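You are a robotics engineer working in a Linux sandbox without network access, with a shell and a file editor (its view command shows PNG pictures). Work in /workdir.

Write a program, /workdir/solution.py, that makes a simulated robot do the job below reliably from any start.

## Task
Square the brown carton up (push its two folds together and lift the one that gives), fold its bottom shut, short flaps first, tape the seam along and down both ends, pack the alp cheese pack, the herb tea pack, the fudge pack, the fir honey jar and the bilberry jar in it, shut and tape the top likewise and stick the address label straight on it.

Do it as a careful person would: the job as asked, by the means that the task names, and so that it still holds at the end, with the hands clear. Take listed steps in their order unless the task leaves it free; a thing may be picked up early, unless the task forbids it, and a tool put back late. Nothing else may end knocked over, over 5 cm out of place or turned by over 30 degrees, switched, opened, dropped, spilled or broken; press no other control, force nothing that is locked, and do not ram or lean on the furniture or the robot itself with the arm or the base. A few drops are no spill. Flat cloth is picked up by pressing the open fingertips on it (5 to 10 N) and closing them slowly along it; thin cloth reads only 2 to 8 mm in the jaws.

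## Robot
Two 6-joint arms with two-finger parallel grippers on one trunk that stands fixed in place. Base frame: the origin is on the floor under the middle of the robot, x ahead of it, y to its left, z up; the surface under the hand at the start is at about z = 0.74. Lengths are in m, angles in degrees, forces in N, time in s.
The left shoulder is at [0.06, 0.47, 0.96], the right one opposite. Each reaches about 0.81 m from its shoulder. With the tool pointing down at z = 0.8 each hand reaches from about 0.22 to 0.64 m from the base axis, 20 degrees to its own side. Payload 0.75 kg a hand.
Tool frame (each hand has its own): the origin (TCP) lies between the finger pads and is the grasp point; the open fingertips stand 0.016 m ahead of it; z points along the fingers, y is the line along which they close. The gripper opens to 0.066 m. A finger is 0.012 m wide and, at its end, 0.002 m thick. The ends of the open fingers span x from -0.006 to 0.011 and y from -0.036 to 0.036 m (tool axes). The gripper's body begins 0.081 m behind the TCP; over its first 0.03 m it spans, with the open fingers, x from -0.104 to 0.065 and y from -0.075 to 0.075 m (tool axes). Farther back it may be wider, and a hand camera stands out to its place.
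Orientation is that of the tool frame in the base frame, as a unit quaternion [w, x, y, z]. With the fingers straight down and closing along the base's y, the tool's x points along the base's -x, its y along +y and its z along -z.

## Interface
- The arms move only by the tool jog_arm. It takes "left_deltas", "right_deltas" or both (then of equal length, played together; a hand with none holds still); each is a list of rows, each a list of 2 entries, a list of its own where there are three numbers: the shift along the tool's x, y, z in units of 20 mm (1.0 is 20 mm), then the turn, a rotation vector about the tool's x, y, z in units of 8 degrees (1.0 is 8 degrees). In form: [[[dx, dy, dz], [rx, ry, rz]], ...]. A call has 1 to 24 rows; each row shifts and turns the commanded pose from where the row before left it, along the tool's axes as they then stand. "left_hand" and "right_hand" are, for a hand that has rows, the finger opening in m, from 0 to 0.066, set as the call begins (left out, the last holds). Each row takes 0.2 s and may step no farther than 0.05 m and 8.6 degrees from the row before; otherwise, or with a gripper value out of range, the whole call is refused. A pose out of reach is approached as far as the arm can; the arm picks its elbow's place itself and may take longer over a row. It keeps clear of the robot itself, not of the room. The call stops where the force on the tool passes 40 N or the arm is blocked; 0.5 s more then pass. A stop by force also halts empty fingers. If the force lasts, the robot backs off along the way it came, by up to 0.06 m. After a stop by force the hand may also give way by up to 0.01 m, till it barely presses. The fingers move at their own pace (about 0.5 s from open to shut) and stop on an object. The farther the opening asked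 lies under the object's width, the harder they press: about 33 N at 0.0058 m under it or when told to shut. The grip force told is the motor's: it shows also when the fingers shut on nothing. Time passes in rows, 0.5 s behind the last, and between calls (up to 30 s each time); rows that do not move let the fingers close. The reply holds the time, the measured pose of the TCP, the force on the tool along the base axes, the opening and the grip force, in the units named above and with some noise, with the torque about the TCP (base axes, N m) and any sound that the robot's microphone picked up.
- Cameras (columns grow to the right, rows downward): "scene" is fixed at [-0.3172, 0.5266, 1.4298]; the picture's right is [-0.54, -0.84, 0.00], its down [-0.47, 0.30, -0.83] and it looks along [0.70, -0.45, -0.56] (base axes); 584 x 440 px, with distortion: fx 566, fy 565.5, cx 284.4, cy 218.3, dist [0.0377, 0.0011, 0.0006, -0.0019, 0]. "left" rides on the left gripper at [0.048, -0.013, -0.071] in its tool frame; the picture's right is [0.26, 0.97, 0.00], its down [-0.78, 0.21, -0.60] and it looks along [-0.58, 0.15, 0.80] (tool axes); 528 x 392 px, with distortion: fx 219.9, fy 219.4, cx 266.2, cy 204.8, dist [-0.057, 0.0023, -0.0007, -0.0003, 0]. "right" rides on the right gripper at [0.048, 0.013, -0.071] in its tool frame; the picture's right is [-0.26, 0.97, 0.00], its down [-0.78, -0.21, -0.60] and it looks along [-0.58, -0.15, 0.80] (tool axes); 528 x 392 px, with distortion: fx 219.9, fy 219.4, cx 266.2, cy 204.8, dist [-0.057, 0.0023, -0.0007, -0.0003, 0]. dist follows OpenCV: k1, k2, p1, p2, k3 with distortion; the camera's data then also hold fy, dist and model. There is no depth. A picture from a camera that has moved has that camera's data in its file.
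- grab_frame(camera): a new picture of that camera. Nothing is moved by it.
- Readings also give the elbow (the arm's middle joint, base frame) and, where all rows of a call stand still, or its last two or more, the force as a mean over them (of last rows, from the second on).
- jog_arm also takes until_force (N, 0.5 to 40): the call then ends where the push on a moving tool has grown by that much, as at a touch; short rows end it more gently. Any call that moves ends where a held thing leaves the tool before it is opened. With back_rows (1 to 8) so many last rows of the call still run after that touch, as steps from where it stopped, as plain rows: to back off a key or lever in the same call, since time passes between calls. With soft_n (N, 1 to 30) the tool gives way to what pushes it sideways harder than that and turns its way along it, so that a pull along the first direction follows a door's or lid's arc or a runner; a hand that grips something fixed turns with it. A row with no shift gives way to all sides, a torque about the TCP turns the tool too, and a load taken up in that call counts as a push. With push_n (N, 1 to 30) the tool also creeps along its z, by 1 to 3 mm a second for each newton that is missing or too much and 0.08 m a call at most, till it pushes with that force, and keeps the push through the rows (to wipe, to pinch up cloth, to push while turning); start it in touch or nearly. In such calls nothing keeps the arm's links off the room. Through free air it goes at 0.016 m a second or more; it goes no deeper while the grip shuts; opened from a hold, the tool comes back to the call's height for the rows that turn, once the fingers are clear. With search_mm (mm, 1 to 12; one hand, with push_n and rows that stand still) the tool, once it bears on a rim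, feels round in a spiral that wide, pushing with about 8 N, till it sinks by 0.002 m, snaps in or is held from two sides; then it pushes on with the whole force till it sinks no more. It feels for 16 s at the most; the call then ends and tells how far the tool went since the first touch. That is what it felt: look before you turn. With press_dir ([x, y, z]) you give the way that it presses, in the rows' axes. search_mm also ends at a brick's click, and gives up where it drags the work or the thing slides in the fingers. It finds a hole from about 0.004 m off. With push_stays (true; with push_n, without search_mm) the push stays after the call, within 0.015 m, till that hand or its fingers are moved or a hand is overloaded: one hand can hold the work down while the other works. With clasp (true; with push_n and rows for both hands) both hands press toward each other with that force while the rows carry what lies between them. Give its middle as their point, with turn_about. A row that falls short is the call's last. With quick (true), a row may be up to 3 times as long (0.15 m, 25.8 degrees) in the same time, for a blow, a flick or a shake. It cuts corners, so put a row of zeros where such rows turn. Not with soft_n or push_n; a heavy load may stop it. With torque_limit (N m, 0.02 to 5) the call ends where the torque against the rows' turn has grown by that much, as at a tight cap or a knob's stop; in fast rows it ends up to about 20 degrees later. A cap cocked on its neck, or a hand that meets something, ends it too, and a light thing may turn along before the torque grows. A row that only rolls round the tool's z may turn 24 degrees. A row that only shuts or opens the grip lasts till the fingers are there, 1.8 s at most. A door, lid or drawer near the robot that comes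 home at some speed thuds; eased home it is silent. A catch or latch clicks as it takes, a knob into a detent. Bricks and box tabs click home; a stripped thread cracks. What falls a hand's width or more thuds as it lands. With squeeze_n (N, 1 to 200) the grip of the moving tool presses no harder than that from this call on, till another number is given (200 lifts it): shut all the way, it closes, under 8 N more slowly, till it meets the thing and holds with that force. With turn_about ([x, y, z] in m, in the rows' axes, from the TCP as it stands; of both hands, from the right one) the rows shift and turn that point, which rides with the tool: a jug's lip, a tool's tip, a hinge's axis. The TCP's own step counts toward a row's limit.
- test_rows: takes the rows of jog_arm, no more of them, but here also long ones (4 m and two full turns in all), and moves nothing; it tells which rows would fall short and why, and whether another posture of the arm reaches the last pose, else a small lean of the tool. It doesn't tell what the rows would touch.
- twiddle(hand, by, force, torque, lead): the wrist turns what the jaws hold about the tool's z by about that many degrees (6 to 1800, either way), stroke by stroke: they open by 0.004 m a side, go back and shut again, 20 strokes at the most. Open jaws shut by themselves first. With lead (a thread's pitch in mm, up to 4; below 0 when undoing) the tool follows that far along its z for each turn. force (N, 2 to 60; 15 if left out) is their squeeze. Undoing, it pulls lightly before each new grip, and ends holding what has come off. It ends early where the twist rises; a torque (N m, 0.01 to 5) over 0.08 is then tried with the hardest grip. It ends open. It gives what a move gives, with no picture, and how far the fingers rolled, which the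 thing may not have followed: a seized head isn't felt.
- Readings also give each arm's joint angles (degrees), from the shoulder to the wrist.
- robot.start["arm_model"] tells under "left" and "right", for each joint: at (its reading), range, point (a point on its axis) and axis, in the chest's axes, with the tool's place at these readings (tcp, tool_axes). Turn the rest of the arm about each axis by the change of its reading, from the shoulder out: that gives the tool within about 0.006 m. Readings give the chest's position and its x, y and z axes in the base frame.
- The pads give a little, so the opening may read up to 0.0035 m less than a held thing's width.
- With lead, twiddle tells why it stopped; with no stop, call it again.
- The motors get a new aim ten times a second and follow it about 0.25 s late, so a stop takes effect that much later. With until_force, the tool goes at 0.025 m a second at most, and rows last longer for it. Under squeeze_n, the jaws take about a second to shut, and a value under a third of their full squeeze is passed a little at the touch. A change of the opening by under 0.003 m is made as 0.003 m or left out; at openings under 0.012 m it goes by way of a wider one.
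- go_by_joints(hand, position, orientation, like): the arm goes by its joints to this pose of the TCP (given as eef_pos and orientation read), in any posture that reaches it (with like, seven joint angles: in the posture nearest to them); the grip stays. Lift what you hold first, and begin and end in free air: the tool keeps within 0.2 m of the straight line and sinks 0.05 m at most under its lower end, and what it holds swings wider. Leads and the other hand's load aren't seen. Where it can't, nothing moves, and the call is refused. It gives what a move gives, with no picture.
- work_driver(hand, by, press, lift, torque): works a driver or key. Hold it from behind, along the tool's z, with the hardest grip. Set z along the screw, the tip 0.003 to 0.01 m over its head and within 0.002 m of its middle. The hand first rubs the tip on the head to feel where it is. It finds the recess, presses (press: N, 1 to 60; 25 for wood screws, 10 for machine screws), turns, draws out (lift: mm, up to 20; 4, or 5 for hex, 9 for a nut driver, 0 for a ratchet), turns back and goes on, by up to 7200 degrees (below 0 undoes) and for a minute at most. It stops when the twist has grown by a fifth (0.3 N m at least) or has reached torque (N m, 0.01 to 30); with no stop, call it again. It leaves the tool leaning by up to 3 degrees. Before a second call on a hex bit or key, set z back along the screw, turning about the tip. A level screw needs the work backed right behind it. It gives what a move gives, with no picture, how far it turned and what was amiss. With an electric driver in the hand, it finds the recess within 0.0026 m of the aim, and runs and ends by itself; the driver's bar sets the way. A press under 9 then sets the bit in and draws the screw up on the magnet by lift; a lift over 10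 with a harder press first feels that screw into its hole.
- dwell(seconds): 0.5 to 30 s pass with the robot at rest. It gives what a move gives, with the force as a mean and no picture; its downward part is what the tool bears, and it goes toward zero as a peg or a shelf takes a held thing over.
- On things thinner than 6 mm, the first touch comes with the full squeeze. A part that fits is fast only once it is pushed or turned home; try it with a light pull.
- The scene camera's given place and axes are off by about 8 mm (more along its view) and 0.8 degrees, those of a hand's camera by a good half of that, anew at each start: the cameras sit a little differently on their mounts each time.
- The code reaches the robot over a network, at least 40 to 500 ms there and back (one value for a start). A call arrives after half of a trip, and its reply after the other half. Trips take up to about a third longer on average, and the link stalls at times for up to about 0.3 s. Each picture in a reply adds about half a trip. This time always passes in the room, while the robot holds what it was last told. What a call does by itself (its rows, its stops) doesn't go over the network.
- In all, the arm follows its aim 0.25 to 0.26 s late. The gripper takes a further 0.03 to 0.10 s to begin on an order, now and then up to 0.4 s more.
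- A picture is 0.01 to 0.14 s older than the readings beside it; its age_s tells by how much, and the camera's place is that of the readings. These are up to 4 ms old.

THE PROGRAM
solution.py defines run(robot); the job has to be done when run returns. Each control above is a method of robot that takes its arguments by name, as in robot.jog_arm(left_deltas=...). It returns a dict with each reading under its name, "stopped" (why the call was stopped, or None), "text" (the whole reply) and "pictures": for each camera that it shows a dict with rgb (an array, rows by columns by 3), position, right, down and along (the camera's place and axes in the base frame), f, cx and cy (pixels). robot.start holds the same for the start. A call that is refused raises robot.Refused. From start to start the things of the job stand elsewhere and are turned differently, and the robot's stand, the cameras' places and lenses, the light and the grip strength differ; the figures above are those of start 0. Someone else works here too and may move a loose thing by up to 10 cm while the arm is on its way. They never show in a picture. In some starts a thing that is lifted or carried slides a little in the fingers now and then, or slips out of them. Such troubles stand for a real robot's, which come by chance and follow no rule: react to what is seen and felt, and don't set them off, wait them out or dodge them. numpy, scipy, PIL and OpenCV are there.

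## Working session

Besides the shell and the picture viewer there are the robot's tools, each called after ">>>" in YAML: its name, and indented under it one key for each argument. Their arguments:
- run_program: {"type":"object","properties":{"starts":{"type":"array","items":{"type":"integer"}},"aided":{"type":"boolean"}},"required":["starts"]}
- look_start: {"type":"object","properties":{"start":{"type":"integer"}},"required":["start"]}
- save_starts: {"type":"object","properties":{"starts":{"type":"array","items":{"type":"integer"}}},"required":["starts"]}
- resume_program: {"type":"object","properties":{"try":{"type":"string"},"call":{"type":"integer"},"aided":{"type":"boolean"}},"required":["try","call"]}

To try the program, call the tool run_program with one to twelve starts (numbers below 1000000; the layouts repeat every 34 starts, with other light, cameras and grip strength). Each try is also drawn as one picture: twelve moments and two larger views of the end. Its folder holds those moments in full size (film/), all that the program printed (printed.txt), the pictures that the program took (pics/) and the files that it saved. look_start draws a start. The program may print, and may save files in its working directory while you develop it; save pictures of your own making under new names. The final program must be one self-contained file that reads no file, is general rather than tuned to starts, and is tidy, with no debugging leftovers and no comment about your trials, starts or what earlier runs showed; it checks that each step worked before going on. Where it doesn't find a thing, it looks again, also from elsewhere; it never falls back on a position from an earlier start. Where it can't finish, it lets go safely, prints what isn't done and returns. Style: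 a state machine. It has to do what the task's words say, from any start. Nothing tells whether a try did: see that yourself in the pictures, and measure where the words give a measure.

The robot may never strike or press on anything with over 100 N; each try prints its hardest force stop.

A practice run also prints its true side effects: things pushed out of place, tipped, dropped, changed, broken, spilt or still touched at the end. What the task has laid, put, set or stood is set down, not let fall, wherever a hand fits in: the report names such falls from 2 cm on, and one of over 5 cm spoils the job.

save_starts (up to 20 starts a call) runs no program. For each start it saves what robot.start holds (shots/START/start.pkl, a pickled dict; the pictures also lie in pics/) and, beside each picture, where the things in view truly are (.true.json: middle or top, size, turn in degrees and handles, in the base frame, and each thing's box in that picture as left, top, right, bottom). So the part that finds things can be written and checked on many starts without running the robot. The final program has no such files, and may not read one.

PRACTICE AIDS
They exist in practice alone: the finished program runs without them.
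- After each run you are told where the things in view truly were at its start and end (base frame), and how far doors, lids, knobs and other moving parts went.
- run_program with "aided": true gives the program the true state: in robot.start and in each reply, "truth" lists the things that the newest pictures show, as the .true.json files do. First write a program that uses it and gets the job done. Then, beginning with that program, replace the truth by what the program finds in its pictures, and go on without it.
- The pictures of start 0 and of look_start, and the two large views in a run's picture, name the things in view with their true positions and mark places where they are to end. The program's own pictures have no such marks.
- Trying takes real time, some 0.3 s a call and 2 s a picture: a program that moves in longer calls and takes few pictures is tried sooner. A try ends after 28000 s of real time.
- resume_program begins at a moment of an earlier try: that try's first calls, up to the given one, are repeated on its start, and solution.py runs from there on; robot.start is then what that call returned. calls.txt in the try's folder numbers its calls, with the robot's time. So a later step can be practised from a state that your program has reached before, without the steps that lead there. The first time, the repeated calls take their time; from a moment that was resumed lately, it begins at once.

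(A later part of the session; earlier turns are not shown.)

```bash
cd /workdir && sed -n '/^class View/,/^def spot/p' src/p2_eye.py | grep -v "^$" | cut -c1-150 | awk '/def |class /{p=1} {print}' | grep -A1 "def \|^class " | grep -v "^--"; sed -n '/    def likeness/,/^def \|^    def [a-km-z]/p' src/p2_eye.py | head -30; sed -n '/^def fit/,/^def /p' src/p2_eye.py | head -16; grep -n "def cylinder" -A8 src/p*.py | cut -d- -f3-; sed -n '/^def plan_view/,/^def /p' src/p2_eye.py; grep -n "^COLOURS" -A12 src/p2_eye.py; grep -n "^CELL" src/*.py
```

```text
class View:
    """An undistorted picture, where it was taken from, and which parts of it the arms hide."""
    def __init__(self, camera, picture, arms, gaps):
        self.camera = camera
    def blank_out(self, hidden, arm, gap):
        if arm is self.camera.arm:
    def frame(self, offsets=None, correction=None):
        camera = self.camera
    def pixels(self, local):
        return local[..., :2] / np.maximum(local[..., 2:], 1e-3) * self.focus + self.centre
    def rays(self, pixels):
        return np.column_stack([(pixels - self.centre) / self.focus, np.ones(len(pixels))])
    def sample(image, pixels):
        return map_coordinates(image, [pixels[..., 1], pixels[..., 0]], order=1)
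    def tones(self):
        logs = np.log(cv2.GaussianBlur(self.rgb.astype(np.float32), (0, 0), 0.7) + 4)
    def likeness(self, colour):
        """How well each pixel fits a named colour, from 0 to 1."""
    def shows(self, local):
        """Whether points before the camera are in plain view."""
    def seen(self, colour, points):
        """The likeness at points in the room, and whether each of them is in plain view."""
def balance(camera, views):
    """Learns the colour of the table in a camera's pictures, against which all other colours are judged."""
def placed(frame, shape):
    moved = shape @ frame[:3, :3].T
def plate(low, high):
    """A level rectangle at the height of high."""
def cuboid(low, high):
    low, sides = vec(*low), np.diag(vec(*high) - low)
def disc(x, y, z, radius):
    rim = np.array([(x, y, z) + radius * 1.013 * heading(a) for a in np.arange(17) * 22.5])
def cylinder(radius, low, high):
    rim = np.array([radius * 1.013 * heading(a) + low * Z for a in np.arange(17) * 22.5])
def first_hit(shape, rays):
    """The depth at which each ray from the origin first meets a shape."""
def rim_marks(shape, spacing):
    """Marks along the sides of all faces: the face, and the weights of its corner and sides for place and way."""
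def edges_in_sight(view, frame, shape, marks, hiders=(), creases=False):
    """The marks on a shape's outline (and creases): their numbers, their places before the camera, their
def outline_score(views, colour, shape, shifts):
    """For each of several shifts of a shape, how well the colour lies inside its outline and not outside."""
def face_score(view, shape, face):
    """How well a picture bears out a face of a shape: edges along its free sides speak for it, edges within it against."""
def find_edges(view, frame, shape, marks, colour, reach, hiders, creases):
    """Pairs the marks in view with edges in a picture.
class Fit:
    values: np.ndarray
def fit(views, model, colour, start, spread, reach=0.03, spacing=0.008, hiders=(), creases=False, place=None):
    """Finds the values for which the shape model(values) best matches the edges in some views.
def plan_view(views, colour, height, region=EVERYWHERE):
    """The likeness to a colour over cells of a level grid, as all views that see each cell agree on it."""
def spot(views, colour, outline, shape, yaws, border, region=EVERYWHERE):
    def likeness(self, colour):
        """How well each pixel fits a named colour, from 0 to 1."""
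        if colour == "anything" and colour not in self.maps:
            self.maps[colour] = cv2.morphologyEx(1 - self.likeness("table"), cv2.MORPH_CLOSE, np.ones((5, 5)))
        if colour not in self.maps:
            low, high = np.array(COLOURS[colour], np.float32)
            tones = self.tones()
            inside = np.minimum(tones - low, high - tones) / np.array([0.12, 0.12, 0.3], np.float32)
            self.maps[colour] = np.clip(inside.min(2) + 0.5, 0, 1)
        return self.maps[colour]

    def shows(self, local):
def fit(views, model, colour, start, spread, reach=0.03, spacing=0.008, hiders=(), creases=False, place=None):
    """Finds the values for which the shape model(values) best matches the edges in some views.

    start and spread are what is known beforehand, and reach is how far off the shape may be at first.
    place(view, values) gives the cameras' poses where those are sought too. Each view may also slip a little.
    """
    values, spread = vec(*start), vec(*spread)
    slips = np.zeros((len(views), 6))
    marks = faces, places, _ = rim_marks(model(values), spacing)
    for span in np.r_[np.geomspace(reach, 0.003, 3 + int(reach / 0.008)), 0.003]:
        trials = values + np.vstack([np.zeros(len(values)), np.diag(spread * 0.01)])
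        shapes = np.array([model(trial) for trial in trials])
        stiffness, pull = np.eye(len(values)), (start - values) / spread
        found, outline_marks, updates = 0, 0, []
        for view, slip in zip(views, slips):
            frames = np.array([place(view, trial) for trial in trials] if place else [view.frame()]) @ nudge(slip)
src/p2_eye.py:141:def cylinder(radius, low, high):
    rim = np.array([radius * 1.013 * heading(a) + low * Z for a in np.arange(17) * 22.5])
    return np.concatenate([disc(0, 0, high, radius), [(a, b - a, (high - low) * Z) for a, b in zip(rim, rim[1:])]])


def first_hit(shape, rays):
    """The depth at which each ray from the origin first meets a shape."""
    corner, a, b = shape[:, 0], shape[:, 1], shape[:, 2]
    normal = np.cross(a, b)
def plan_view(views, colour, height, region=EVERYWHERE):
    """The likeness to a colour over cells of a level grid, as all views that see each cell agree on it."""
    points = GRID[region] + height * Z
    total, count = 0, 0
    for view in views:
        like, clear = view.seen(colour, points)
        weight = clear * unit(points - view.frame()[:3, 3])[:, 2] ** 4
        total, count = total + weight * like, count + weight
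    plan = np.zeros(region.shape, np.float32)
    plan[region] = total / (count + 0.02)
    return plan


def spot(views, colour, outline, shape, yaws, border, region=EVERYWHERE):
5:COLOURS = {
6-    "table": ((-0.1, -0.1, -1.5), (0.11, 0.1, 0.8)),
7-    "card": ((0.3, -2.5, -1.6), (1.25, 0.05, 1.2)),
8-    "yellow": ((0.12, -3, -1.2), (0.6, -0.3, 1.5)),
9-    "red": ((0.52, -0.16, -2), (3, 0.5, 1)),
10-    "orange": ((0.53, -3, -2), (3, -0.17, 1)),
11-    "green": ((-1, -1, -1.5), (0.1, -0.08, 1)),
12-    "white": ((0.1, 0, 0.08), (0.42, 0.45, 2)),
13-}
14-
15-
16-class Camera:
17-    def __init__(self, name, arm=None):
src/p2_eye.py:300:CELL = 0.005
```

```bash
cd /workdir && wc -l src/*.py && cat src/p5_setup.py
```

```text
   112 src/dev.py
   123 src/p0_base.py
   380 src/p1_arm.py
   341 src/p2_eye.py
   252 src/p3_things.py
   284 src/p4_cell.py
   484 src/p5_setup.py
   349 src/p6_shut.py
   341 src/p7_pack.py
   144 src/p8_label.py
   106 src/p9_job.py
   241 src/xlib.py
  3157 total


# ---------------------------------------------------------------- setting the carton up

PLATE = 0.18                # how far the robot's base plate reaches over the table
STANDING, SITTING = HINGES[1] + FLAP, 0.058     # the height of the carton's middle, on open flaps and on shut ones
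BOTTOM_PLACE, TOP_PLACE = vec(0.355, -0.05, 153), vec(0.365, 0.005, 155)
FOLD_TRIES = (-0.002, 14), (-0.004, 19), (0, 19), (-0.003, 24), (-0.001, 24)      # the right finger's height, and the squeeze
RAISED = 72                 # from this angle on the walls can be bent by pressing on their top corner
ROLLS = (0, 180)
FLAP_GRIPS = list(itertools.product(range(-60, 61, 12), ROLLS))
LEG = 0.054                 # how far the tape runs down either end
WALL = END + ROLLER_RADIUS  # where the roller runs along an end
GUN_WEIGHT = 5
GUN_DROOP = 51              # the gun turns in the jaws by its own weight, till its handle meets the palm
GUN_BALLS = vec((0, 0, 0.014, 0.016), (0, 0, 0.044, 0.016), (-0.03, 0.015, 0.029, 0.033), (-0.065, 0.03, 0.029, 0.033),
                *[(*(ROLL + 0.025 * heading(a))[:2], 0.029, 0.037) for a in (0, 90, 180, 270)],
                (-0.17, 0.035, 0.015, 0.02), (-0.17, 0.06, 0.015, 0.02))


def left_fold(flat, shear):
    """Where the left fold is pushed to as the walls rise, which keeps the right one within reach."""
    return FOLD - np.interp(shear, (54, 64, 84), (0, 0.25, 1)) * np.clip(flat[1, 3] + 0.095, 0, 0.095)


def left_at_fold(flat, shear, fold, along, lean, swing, roll):
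    """The shut hand's fingertips push the left fold, and the wall just above it once that is steep."""
    axes = leaning(np.interp(shear, (30, 70), (lean, 42)), 90 + swing) @ spin(Z, roll)
    up = np.interp(shear, (42, 54, 74), (0, 0.007, 0.012))
    return flat @ at_tip(vec(along, fold + 0.002 + 0.4 * up - up * cos(shear), up), axes)


def right_at_fold(flat, shear, fold, along, swing, late_swing, roll, lean):
    """The open hand's outer finger bears on the right fold, in the notch that opens between its two walls."""
    axes = leaning(np.interp(shear, (5, 15, 20, 75), (lean, 15, 15, 38)), np.interp(shear, (30, 90), (swing, late_swing)) - 90)
    edge = vec(along, fold - 0.24 - 0.17 * cos(shear), 0.004 + 0.17 * sin(shear))
    return flat @ at_tip(edge + OPEN / 2 * axes[:, 1] * np.sign(axes[2, 1]), axes @ spin(Z, roll))


def fold_ways(flat, lean=15):
    """For either hand: its way while the carton is squared as a function of its options, those, and its opening."""
    def way(hand, stages):
        return lambda *option: [hand(flat, *stages[0], *option) @ pose(-0.05 * Z)] + [hand(flat, *stage, *option) for stage in stages]

    stages = [(shear, left_fold(flat, shear)) for shear in (2, 30, 54, 64, 84, 110, 137)]
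    return [(way(left_at_fold, [(2, FOLD + 0.008)] + stages[:-2]),
             list(itertools.product((0, -0.025, 0.025), (35, 26, 18), (0, -20, 20), ROLLS)), 0),
            (way(right_at_fold, [(0, FOLD - 0.008)] + stages),
             list(itertools.product((0, -0.018, 0.018), (0, -15, 15, -28), (0, -20), ROLLS, [lean])), OPEN)]


def carrying(frames, slant, roll):
    """The left hand before the carton's flap at +y, then on it as the carton goes through some frames."""
    grip = pose((0, HALF_WIDTH, HINGES[1] + 0.072), spin(Y, slant) @ axes_from(-Z, Y) @ spin(Z, roll))
    return [frames[0] @ grip @ pose(-0.05 * Z)] + [frame @ grip for frame in frames]


def grip_dislike(slant, _):
    """Slanted far, the gripper's body nudges the flap next to the one it takes."""
    return abs(slant) / 100 + 1.2 * (abs(slant) > 50)


def standing_up(start, goal):
    """The frames through which the lying carton is turned onto its end."""
    yaw, turn = azimuth(-start[:3, 2]), azimuth(-goal[:3, 1]) - azimuth(-start[:3, 2])
    stages = [(0, 0, 0, 0), (15, 0.1, 0, 0.01), (28, 0.2, 0.07, 0.02), (40, 0.3, 0.15, 0.03), (53, 0.42, 0.3, 0.04),
              (65, 0.55, 0.45, 0.05), (85, 0.8, 0.8, 0.045), (90, 1, 1, 0.035), (90, 1, 1, 0)]
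    return [pose((*(start[:2, 3] + moved * (goal - start)[:2, 3]), TABLE + lift + STANDING * sin(pitch) + SIDE * cos(pitch)),
                 spin(Z, yaw + turned * turn) @ spin(Y, pitch) @ LYING) for pitch, moved, turned, lift in stages]


def squared(flat):
    """The frame in which the carton comes to lie as it is squared."""
    centre = carry(flat, (left_fold(flat, 90) - 0.12) * Y)
    return lying((*centre[:2], azimuth(flat[:3, 0])), 90)


def outline(low, high, frame):
    """Points round the foot of a cuboid."""
    sides = np.linspace(vec(*low[:2]), vec(*high[:2]), 15)
    points = [(x, y) for x in sides[:, 0] for y in sides[[0, -1], 1]] + [(x, y) for x in sides[[0, -1], 0] for y in sides[:, 1]]
    return carry(frame, np.c_[points, np.full(len(points), 0.005)])


def flat_outline(place):
    return outline((-STANDING, -FOLD), (STANDING, FOLD), on_table(*place))


def room(points, blocks):
    return min(block.distance(points).min() for block in blocks)


def effort(move):
    """The trouble of moving a thing over the table."""
    return 0.5 * move.any() + 8 * np.linalg.norm(move * (1, 1, 0.003))


def crowding(outlines, blocks):
    """For each of some outlines, a cost that grows as it comes close to any of some blocks."""
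    return 3 * np.maximum(1 - np.min([block.distance(outlines).min(-1) for block in blocks], 0) / 0.03, 0) ** 2


def gun_room(gun):
    """The room that the lying tape gun takes up, with that of the hand that takes it."""
    return gun.blocks + [Block.spanning((-0.225, -0.044, 0), (-0.125, 0.113, 0.2), gun.frame)]


def gun_grip(place, roll=180):
    """The hand round the lying tape gun's handle. In a deeper grip the gun would swing aside when it is pressed on."""
    return on_table(*place) @ pose((-0.196, 0.0345, 0.03), spin(Z, roll) @ DOWN)


def gun_in_hand(droop=GUN_DROOP, shift=(0, 0, 0)):
    grip = np.linalg.inv(on_table(0, 0, 0)) @ gun_grip((0, 0, 0))
    return pose(vec(0.002, 0, 0.006) + shift, spin(Y, -droop)) @ np.linalg.inv(grip)


def roller_at(along, up, tilt):
    """The gun's frame in the carton's, with its roller over the seam, up above the top, and its handle tilted ahead."""
    return pose((along, 0, TOP + up), spin(Y, tilt) @ np.column_stack([-Z, -X, Y])) @ pose(-ROLLER)


def wrist_flex(tilt):
    """How far the roller runs beside where the motors tell, as the loaded wrist gives."""
    return np.interp(tilt, (0, 50, 58, 63), (0.001, 0.004, 0.008, 0.016))


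def footprints(frames):
    """Points round the foot of the standing carton, for each of some frames."""
    frames = np.array(frames)
    points = outline((-END, -SIDE), (END, SIDE), np.eye(4)) @ np.swapaxes(frames[:, :3, :3], 1, 2) + frames[:, None, :3, 3]
    return points * (1, 1, 0) + (TABLE + 0.005) * Z


class SetUp(Cell):
    """The steps that turn the flat carton into a box that stands with its bottom up."""

    gun_home = None         # the tape gun where it belongs
    gun_slipped = False     # whether it has fallen from the hand since it was last seen
    upright = False         # whether the carton has been turned over onto its taped bottom

    def squaring_cost(self, arm, place, blocks):
        way, options, gap = fold_ways(on_table(*place))[self.arms.index(arm)]
        return self.rate(arm, [way(*option) for option in options], blocks, gap=gap)[0].min()

    def squaring_place(self):
        """The nearest place for the flat carton at which it can be squared, once the tape gun is out of the way."""
        raised = vec(*itertools.product((-STANDING, STANDING), (-0.19, 0.23), (0.09,)))
        blocks, but_gun = self.blocks(carton=False), self.blocks(self.gun, carton=False)
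        moves = vec(*itertools.product(np.arange(-6, 15, 2) / 100, np.arange(-4, 5) / 100, range(-32, 33, 8)))
        best, least, wanted = self.flat, np.inf, min(room(flat_outline(self.flat), blocks) - 0.002, 0.004)
        goal = self.work_place()

        def standing_cost(place):
            frames = standing_up(squared(on_table(*place)), goal)
            costs = self.rate(self.left, [carrying(frames, *grip) for grip in FLAP_GRIPS], [], gap=0.04)[0]
            return np.min(3 * costs + [grip_dislike(*grip) for grip in FLAP_GRIPS])

        for move in sorted(moves, key=effort):
            place = self.flat + move
            corners = carry(on_table(*place), raised)
            if effort(move) > least:
                break
            if (corners[:, 0].min() > PLATE + 0.012 and place[0] > self.edge + 0.06 and abs(place[2]) < 32
                    and room(corners, self.fixed) > 0.005
                    and all(room(flat_outline(self.flat + share * move), but_gun) > wanted for share in (1, 0.5))):
                cost = (effort(move) + 30 * max(wanted - room(flat_outline(place), blocks), 0)
                        + sum(self.squaring_cost(arm, place, but_gun) for arm in self.arms) + standing_cost(place))
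                if cost < least:
                    best, least = place, cost
        return best

    def gun_place(self, hindrance=lambda gun: 0):
        """The nearest place for the tape gun at which it can be taken for taping and is not much in the way."""
        others, (frames, costs) = self.blocks(self.gun), self.work_places()
        outlines, turning = footprints(frames), vec((max(0.37, self.edge + 0.08), -0.01, TABLE + 0.005))
        moves = vec(*itertools.product(np.arange(-8, 9, 2) / 100, np.arange(-8, 9) / 100, range(-40, 41, 8)))
        best, least = self.gun.place, np.inf
        for move in sorted(moves, key=effort):
            if effort(move) > least:
                break
            gun = self.gun.moved(move)
            foot = placed(gun.frame, GUN)[:, 0] * (1, 1, 0) + (TABLE + 0.005) * Z
            if not self.in_reach(gun) or move.any() and (
                    room(np.vstack([foot, carry(gun.frame, [0.015 * X])]), others) < 0.012
                    or foot[:, 0].min() < max(PLATE + 0.01, self.edge - 0.03)):
                continue
            cost = effort(move) + 25 * max(0.16 - room(turning, gun.blocks), 0)
            if cost < least:
                cost += hindrance(gun) + 2 * np.min(costs + crowding(outlines, gun_room(gun)))
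            if cost < least:
                best, least = gun.place, cost
        return best

    def in_reach(self, gun):
        """Whether the wrist turns far enough to take the tape gun as it is held for taping."""
        q, margin = self.right.joints(gun_grip(gun.place))
        return margin > 3 and q[5] < 0

    def homes(self):
        """The tape gun at places close enough to where it belongs, each with a cost."""
        others = self.blocks(self.gun, carton=False)
        for move in vec(*itertools.product((0, 0.014), (0, -0.012, -0.024, 0.012), range(-24, 25, 4))):
            gun = self.gun_home.moved(move)
            if room(carry(gun.frame, [0.015 * X, ROLL + 0.055 * Y]) * (1, 1, 0) + TABLE * Z, others) > 0.01 or not move.any():
                yield gun, 0.4 * np.sum((move / (0.024, 0.024, 24)) ** 2)

    def find_gun(self):
        """Looks at the tape gun. Where somebody else has moved it, its home moves along."""
        last = self.gun.block.frame[:2, 3]
        self.find_thing(self.gun, 0.26, self.right)
        moved = self.gun.block.frame[:2, 3] - last
        if np.linalg.norm(moved) > 0.035 and not self.gun_slipped:
            self.gun_home = self.gun_home.moved(vec(*moved, 0))
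        self.gun_slipped = False

    def shift_gun(self, place):
        if (place != self.gun.place).any():
            self.take_gun(0)
            self.body.move({self.right: gun_grip(place, 0)}, step=0.008, turn=2.5)
            self.gun.place = place
            self.leave_gun()

    def take_gun(self, roll):
        gun = self.gun
        self.approach({self.right: gun_grip(gun.place, roll)}, {self.right: 0.055}, {self.right: 0.09 * Z},
                      lambda: self.confirm_thing(gun))
        self.body.grip(self.right, 0, squeeze_n=200)
        if not self.holds_gun():
            raise Trouble("the tape gun's handle is not in the hand")

    def holds_gun(self):
        return 0.013 < self.body.opening(self.right) < 0.027

    def leave_gun(self):
        self.body.grip(self.right, 0.055)
        self.body.move({self.right: shifted(self.right.target, 0.09 * Z)})
        self.find_thing(self.gun, 0.26, self.right)

    def drag_flat(self, place):
        """Presses the open fingertips on the flat carton and draws it to a place."""
        starts, ends = {}, {}
        for arm in self.arms:
            def way(along, across, roll):
                hand = at_tip(vec(along, -across * arm.mirror, 0.017), spin(Z, roll) @ DOWN)
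                return [on_table(*at) @ hand for at in (self.flat, place + 0.12 * (place - self.flat))]

            options = itertools.product((0.02, -0.03, -0.09), (0.11, 0.15), (0, -60 * arm.mirror))
            starts[arm], ends[arm] = way(*self.choose(arm, way, options, self.blocks(carton=False),
                                                      lambda along, *_: 3 * abs(along), gap=0.04))
        self.approach(starts, {arm: 0.04 for arm in self.arms}, {arm: 0.05 * Z for arm in self.arms}, self.confirm_carton)
        gone = self.body.feel({arm: -Z for arm in self.arms}, 0.02)
        self.body.stay(*self.arms, push={arm: -10 * Z for arm in self.arms})
        self.body.move({arm: shifted(ends[arm], gone[arm]) for arm in self.arms}, step=0.006, turn=1.5)
        self.body.move({arm: shifted(arm.where, 0.05 * Z) for arm in self.arms}, push={arm: 0 * Z for arm in self.arms})
        self.flat = place

    def make_room(self):
        """Shifts the tape gun and the flat carton where they would be in the way of squaring."""
        self.gun_home = self.gun_home or self.gun.moved(np.zeros(3))
        self.find_gun()
        self.find_lying()
        if self.carton and self.carton.shear > RAISED:
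            return "true_up"
        place, others = self.flat if self.carton else self.squaring_place(), self.blocks(self.gun, carton=False)

        def hindrance(gun):
            if room(flat_outline(place), gun.blocks) < 0.01 and (self.carton or (gun.place != self.gun.place).any()):
                return np.inf
            return self.squaring_cost(self.right, place, gun.blocks + others) - free

        free = self.squaring_cost(self.right, place, others)
        self.shift_gun(self.gun_place(hindrance))
        for _ in range(2):
            if not self.carton and np.any(np.abs(place - self.flat) > (0.009, 0.009, 4)):
                self.drag_flat(place)
                self.find_lying()

    def square(self):
        """Pushes the folds together and lifts the right one till the walls stand, then sets their creases.

        A carton that has sprung half open is first pressed down with the right hand's inner finger,
        which brings its fold level with the outer one.
        """
        body, left, right = self.body, self.left, self.right
        sprung = self.carton.shear if self.carton else 0
        flat, blocks, options, opened = on_table(*self.flat), self.blocks(carton=False), {}, 5 if sprung else 2
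        for arm, (way, choices, gap) in zip(self.arms, fold_ways(flat, 4 if sprung else 15)):
            liked = vec(options.get(left, choices[0])[0], choices[0][1] - 9 * (self.attempt % 2), choices[0][2])
            options[arm] = self.choose(arm, way, choices, blocks,
                                       lambda *option: np.abs(option[:3] - liked) @ (12, 0.01, 0.005), gap=gap)
        inward = {arm: arm.mirror * flat[:3, 1] for arm in self.arms}
        errors = {arm: 0 * Z for arm in self.arms}
        say(options.values())

        def hands(shear, out=0.0, up=(0, 0)):
            return {arm: shifted(way(flat, shear, left_fold(flat, shear), *options[arm]), errors[arm] - out * inward[arm] + lift * Z)
                    for arm, way, lift in zip(self.arms, (left_at_fold, right_at_fold), up)}

        def squeeze(force, shear=0):
            return {left: (force + 2 * (shear > 54)) * inward[left] - 2 * Z,
                    right: force * (cos(0.41 * shear) * inward[right] - sin(0.41 * shear) * Z)}

        def edge_in(out, up, force):
            """The left fingertips slide over the table, and are raised a little where they stick on it."""
            for _ in range(3):
                body.move(hands(opened, out, (0, up)), step=0.003, rest=2, push=squeeze(force, opened))
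                if body.force(left)[2] < 13:
                    break
                say('stuck', body.force(left))
                errors[left] += 0.0012 * Z
                body.move(hands(opened, out + 0.005, (0, up)), step=0.004, rest=0)

        def touch(higher):
            for out, up in (0.014, 0.005), (0.01, 0.003), (0.006, 0.001):
                edge_in(out, higher + up, 0)
                body.settle(right)
            say('right high', (right.where - right.target)[2, 3])
            if (right.where - right.target)[2, 3] > 0.003:
                body.trim(right)
            edge_in(0, higher, 1)
            body.stay(left, right, rows=3, rest=2, push=squeeze(7, opened))
            ahead = {arm: (arm.where - arm.target)[:3, 3] @ inward[arm] for arm in self.arms}
            say('ahead', *ahead.values(), right.tip)
            if sum(ahead.values()) > 0.01:
                raise Trouble("a finger missed its fold")
            for arm in self.arms:
                errors[arm] += np.clip(ahead[arm], -0.008, 0.008) * inward[arm]

        def gives(higher, hardest):
            touch(higher)
            body.move(hands(opened, 0, (0, higher + 0.01)), step=0.004, push=squeeze(9))
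            body.stay(left, right, rows=2, rest=2, push=squeeze(hardest))
            for shear, force in (15, hardest - 2), (30, 8):
                body.move(hands(shear), step=0.012, rest=2, push=squeeze(force, shear))
            lag = sum((arm.target - arm.where)[:3, 3] @ inward[arm] for arm in self.arms)
            say('lag', round(lag, 4), wall())
            if lag < -0.014:
                raise Trouble("a finger slipped off its fold")
            if lag > 0.007:
                body.move(hands(opened), step=0.012, push=squeeze(5))
                body.move(hands(opened, 0.008), rows=3, push=squeeze(0))
            return lag <= 0.007

        def stands_alone(press):
            """Whether the right finger, pressing the carton on the table, keeps it open as the left hand gives way."""
            for out, down, more in (0, 0, 0), (0.018, 0.008, 3):
                body.move({left: shifted(hands(84)[left], -out * inward[left] - down * Z), right: right.target}, step=0.006,
                          rows=3, rest=2, push={left: 0 * Z, right: inward[right] - (press + more) * Z})
                say('press', press + more, body.force(right))
                if body.force(right)[2] < 8.5:
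                    return False
            return True

        starts = hands(opened, 0.008, (0.003, -0.007))
        if sprung:
            flattening = [right_at_fold(flat, shear, FOLD - 0.016, *options[right]) for shear in np.linspace(sprung, opened, 6)]
            starts[right] = flattening[0]
        self.approach(starts, {left: 0, right: OPEN}, {arm: -0.07 * starts[arm][:3, 2] for arm in self.arms},
                      self.confirm_carton, 0.012)
        if sprung:
            body.move({right: flattening}, step=0.012)
        for arm, gone in body.feel({left: -Z} if sprung else {left: -Z, right: -Z}, 0.016).items():
            errors[arm] += gone + 0.003 * Z
        say('table', *errors.values())
        if max(errors[left][2], errors[right][2]) > 0.0055:
            raise Trouble("a finger came down on the carton")
        if not any(gives(*way) for way in FOLD_TRIES[self.attempt:self.attempt + 2]):
            raise Trouble("the folds do not give")
        for shear, force in (42, 6), (54, 4), (64, 4), (74, 3), (84, 3):
            body.move(hands(shear), step=0.012, rest=0, push=squeeze(force, shear))
        if not any(stands_alone(press) for press in (6, 9, 12, 15, 18)):
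            body.move({arm: [hands(shear)[arm] for shear in (74, 64, 54, 42, 30)] for arm in self.arms}, step=0.012, push=squeeze(2))
            raise Trouble("the carton does not stay under the finger")
        body.move({left: [shifted(left.target, up * Z - out * inward[left]) for out, up in ((0.004, 0.004), (0.012, 0.058))]}, step=0.01)
        self.carton = Carton(squared(flat))
        self.travel({left: RESTING})
        if body.force(right)[2] < 5:
            raise Trouble("the carton has slipped from under the finger")
        self.bend_walls(lambda shear: hands(shear)[right], 84, 137, 24)

    def bend_walls(self, hand, start, extreme, hold):
        """Leads the top corner on past square and keeps it there for some rows, while the creases take a set."""
        self.body.move({self.right: [hand(shear) for shear in np.linspace(start, extreme, 5)[1:]]}, step=0.012,
                       rest=hold, push={self.right: max(self.right.push[2], -8) * Z})
        back = [shifted(hand(90 + share * (extreme - 90)), up * Z)
                for share, up in ((0.68, 0.001), (0.35, 0.003), (0.05, 0.012), (-0.15, 0.04))]
        self.body.move({self.right: back}, step=0.015, push={self.right: 0 * Z})

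    def true_up(self):
        """Bends the walls again, one way or the other, till they stand square by themselves."""
        right = self.right
        for hold in 40, 80, 0:
            self.find_lying()
            opened, flat = self.carton.shear if self.carton else 0, on_table(*self.flat)
            if opened <= RAISED:
                raise Trouble("the walls have sunk back", then="make_room")
            if abs(opened - 92) < (3.5 if hold and not self.attempt else 6 + self.attempt):
                return
            if not hold:
                raise Trouble("the walls do not stay square")
            extreme = 137 if opened < 90 else 50

            def hand(shear, *option):
                return right_at_fold(flat, shear, FOLD + 0.008, *option) @ pose(-0.003 * Z)

            option = self.choose(right, lambda *option: [hand(shear, *option) for shear in np.linspace(opened, extreme, 4)],
                                 fold_ways(flat)[1][1], self.blocks(carton=False), lambda along, *_: 20 * abs(along), gap=OPEN)
            self.travel({self.left: RESTING})
            self.approach({right: shifted(hand(opened, *option), 0.005 * Z)}, {right: OPEN}, {right: 0.04 * Z}, self.confirm_carton)
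            self.body.move({right: hand(opened, *option)}, rows=4, push={right: -6 * Z})
            self.bend_walls(lambda shear: hand(shear, *option), opened, extreme, hold)
            self.carton.shear = 90

    def taping_costs(self, frames):
        """How hard it is for the right arm to tape a carton in each of some frames."""
        stages = [(-WALL - 0.04, -0.02, 0), (-WALL, -LEG, -3), (0, 0.012, 15), (0.152, 0.012, 58), (WALL, -0.012, 63),
                  (WALL, -LEG, 63), (WALL + 0.04, -0.01, 40), (WALL + 0.02, 0.05, 25)]
        guns = np.array(frames)[:, None] @ np.array([shifted(roller_at(*stage), -1.45 * wrist_flex(stage[2]) * Y) for stage in stages])
        grips = [gun_in_hand(GUN_DROOP + more) for more in (-4, 4)] if self.held is None else [self.held]
        hands = guns[:, :, None] @ np.linalg.inv(grips)
        margins = self.right.joints(hands.reshape(-1, 4, 4))[1].reshape(len(guns), -1).min(1)
        balls = GUN_BALLS[:, :3] @ np.swapaxes(guns[..., :3, :3], -1, -2) + guns[..., None, :3, 3]
        clear = np.min([(block.distance(balls) - GUN_BALLS[:, 3]).min((1, 2))
                        for block in self.blocks(self.gun, carton=False) + ROBOT_BLOCKS], 0)
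        return np.maximum(1 - margins / 10, 0) ** 2 + np.maximum(1 - clear / 0.015, 0) ** 2

    def standing_costs(self, frames):
        """How bad some frames are for the carton to stand in, the tape gun's place apart."""
        return (crowding(footprints(frames), self.blocks(self.gun, carton=False))
                + np.maximum((self.edge + 0.09 - np.array(frames)[:, 0, 3]) / 0.025, 0) ** 2)

    def work_places(self):
        """Frames in which the carton stands near the middle and is easy to tape, and how much worse each is than the best."""
        wanted, height = (TOP_PLACE, SITTING) if self.upright else (BOTTOM_PLACE, STANDING)
        places = vec(*itertools.product(np.arange(33, 44) / 100, np.arange(-10, 9) / 100, range(140, 165, 5)))
        frames = pose(np.c_[places[:, :2], np.full(len(places), TABLE + height)], spin(Z, places[:, 2]))
        costs = self.taping_costs(frames) + self.standing_costs(frames) + np.linalg.norm((places - wanted) * (6, 4, 0.015), axis=1)
        costs -= costs.min()
        return frames[costs < 3], costs[costs < 3]

    def work_place(self):
        """The frame in which the carton is to be worked on. It leaves room to take the tape gun and to put it back."""
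        frames, costs = self.work_places()
        outlines = footprints(frames)
        if self.upright:
            costs += np.min([cost + crowding(outlines, gun_room(gun)) for gun, cost in self.homes()], 0).clip(0, 1.5)
        return frames[np.argmin(costs + crowding(outlines, gun_room(self.gun)))]

    def carry_carton(self, frames):
        """Takes the carton by its flap at +y, leads it through some frames and sets it down in the last of them."""
        body, left = self.body, self.left
        self.travel({self.right: RESTING})
        poses = carrying(frames, *self.choose(left, lambda *grip: carrying(frames, *grip), FLAP_GRIPS, self.blocks(carton=False),
                                              grip_dislike, gap=0.04, other=self.right.balls(RESTING)))
        self.approach({left: poses[1]}, {left: 0.04}, {left: (poses[0] - poses[1])[:3, 3]}, self.confirm_carton)
        body.grip(left, 0, squeeze_n=200)
        if not 0.0005 < body.opening(left) < 0.006:
            raise Trouble("the flap is not in the hand")
        try:
            body.move({left: poses[2:4]}, step=0.015, turn=4, rest=0, push={left: 1.5 * Z})
            body.move({left: poses[4:-1]}, step=0.015, turn=4, rest=3)
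        finally:
            self.carton.frame = frames[np.argmin(np.linalg.norm(np.array(poses[1:])[:, :3, 3] - left.where[:3, 3], axis=1))]
        body.move({left: shifted(poses[-1], 0.003 * Z)}, step=0.006, rest=2, push={left: 0 * Z})
        body.grip(left, 0.03)
        body.move({left: shifted(left.target @ pose(-0.06 * Z), 0.02 * Z)}, step=0.015)

    def stand_up(self):
        """Takes the lying carton by its uppermost bottom flap and stands it on its other end."""
        goal = self.work_place()
        self.carry_carton(standing_up(self.carton.frame, goal))
        self.carton = Carton(goal, self.carton.shear)
        self.inspect(0.025)

    def find_fallen(self):
        """After a mishap, finds out how the carton has come to rest, and names the state to go on with."""
        centre, seam = self.carton.frame[:2, 3], 130 + wrap(azimuth(self.carton.frame[:3, 0]) - 130, 180)
        guesses = [("true_up", Carton(lying((*centre, self.flat[2] + turn), 90))) for turn in (0, 60)]
        guesses += [("fold_short_flaps", Carton(on_table(*centre, yaw) @ pose(STANDING * Z))) for yaw in (seam, 140)]
        state, self.carton = self.likeliest(guesses)
        if state == "true_up":
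            self.flat = flat_of(self.carton)
        return state
```

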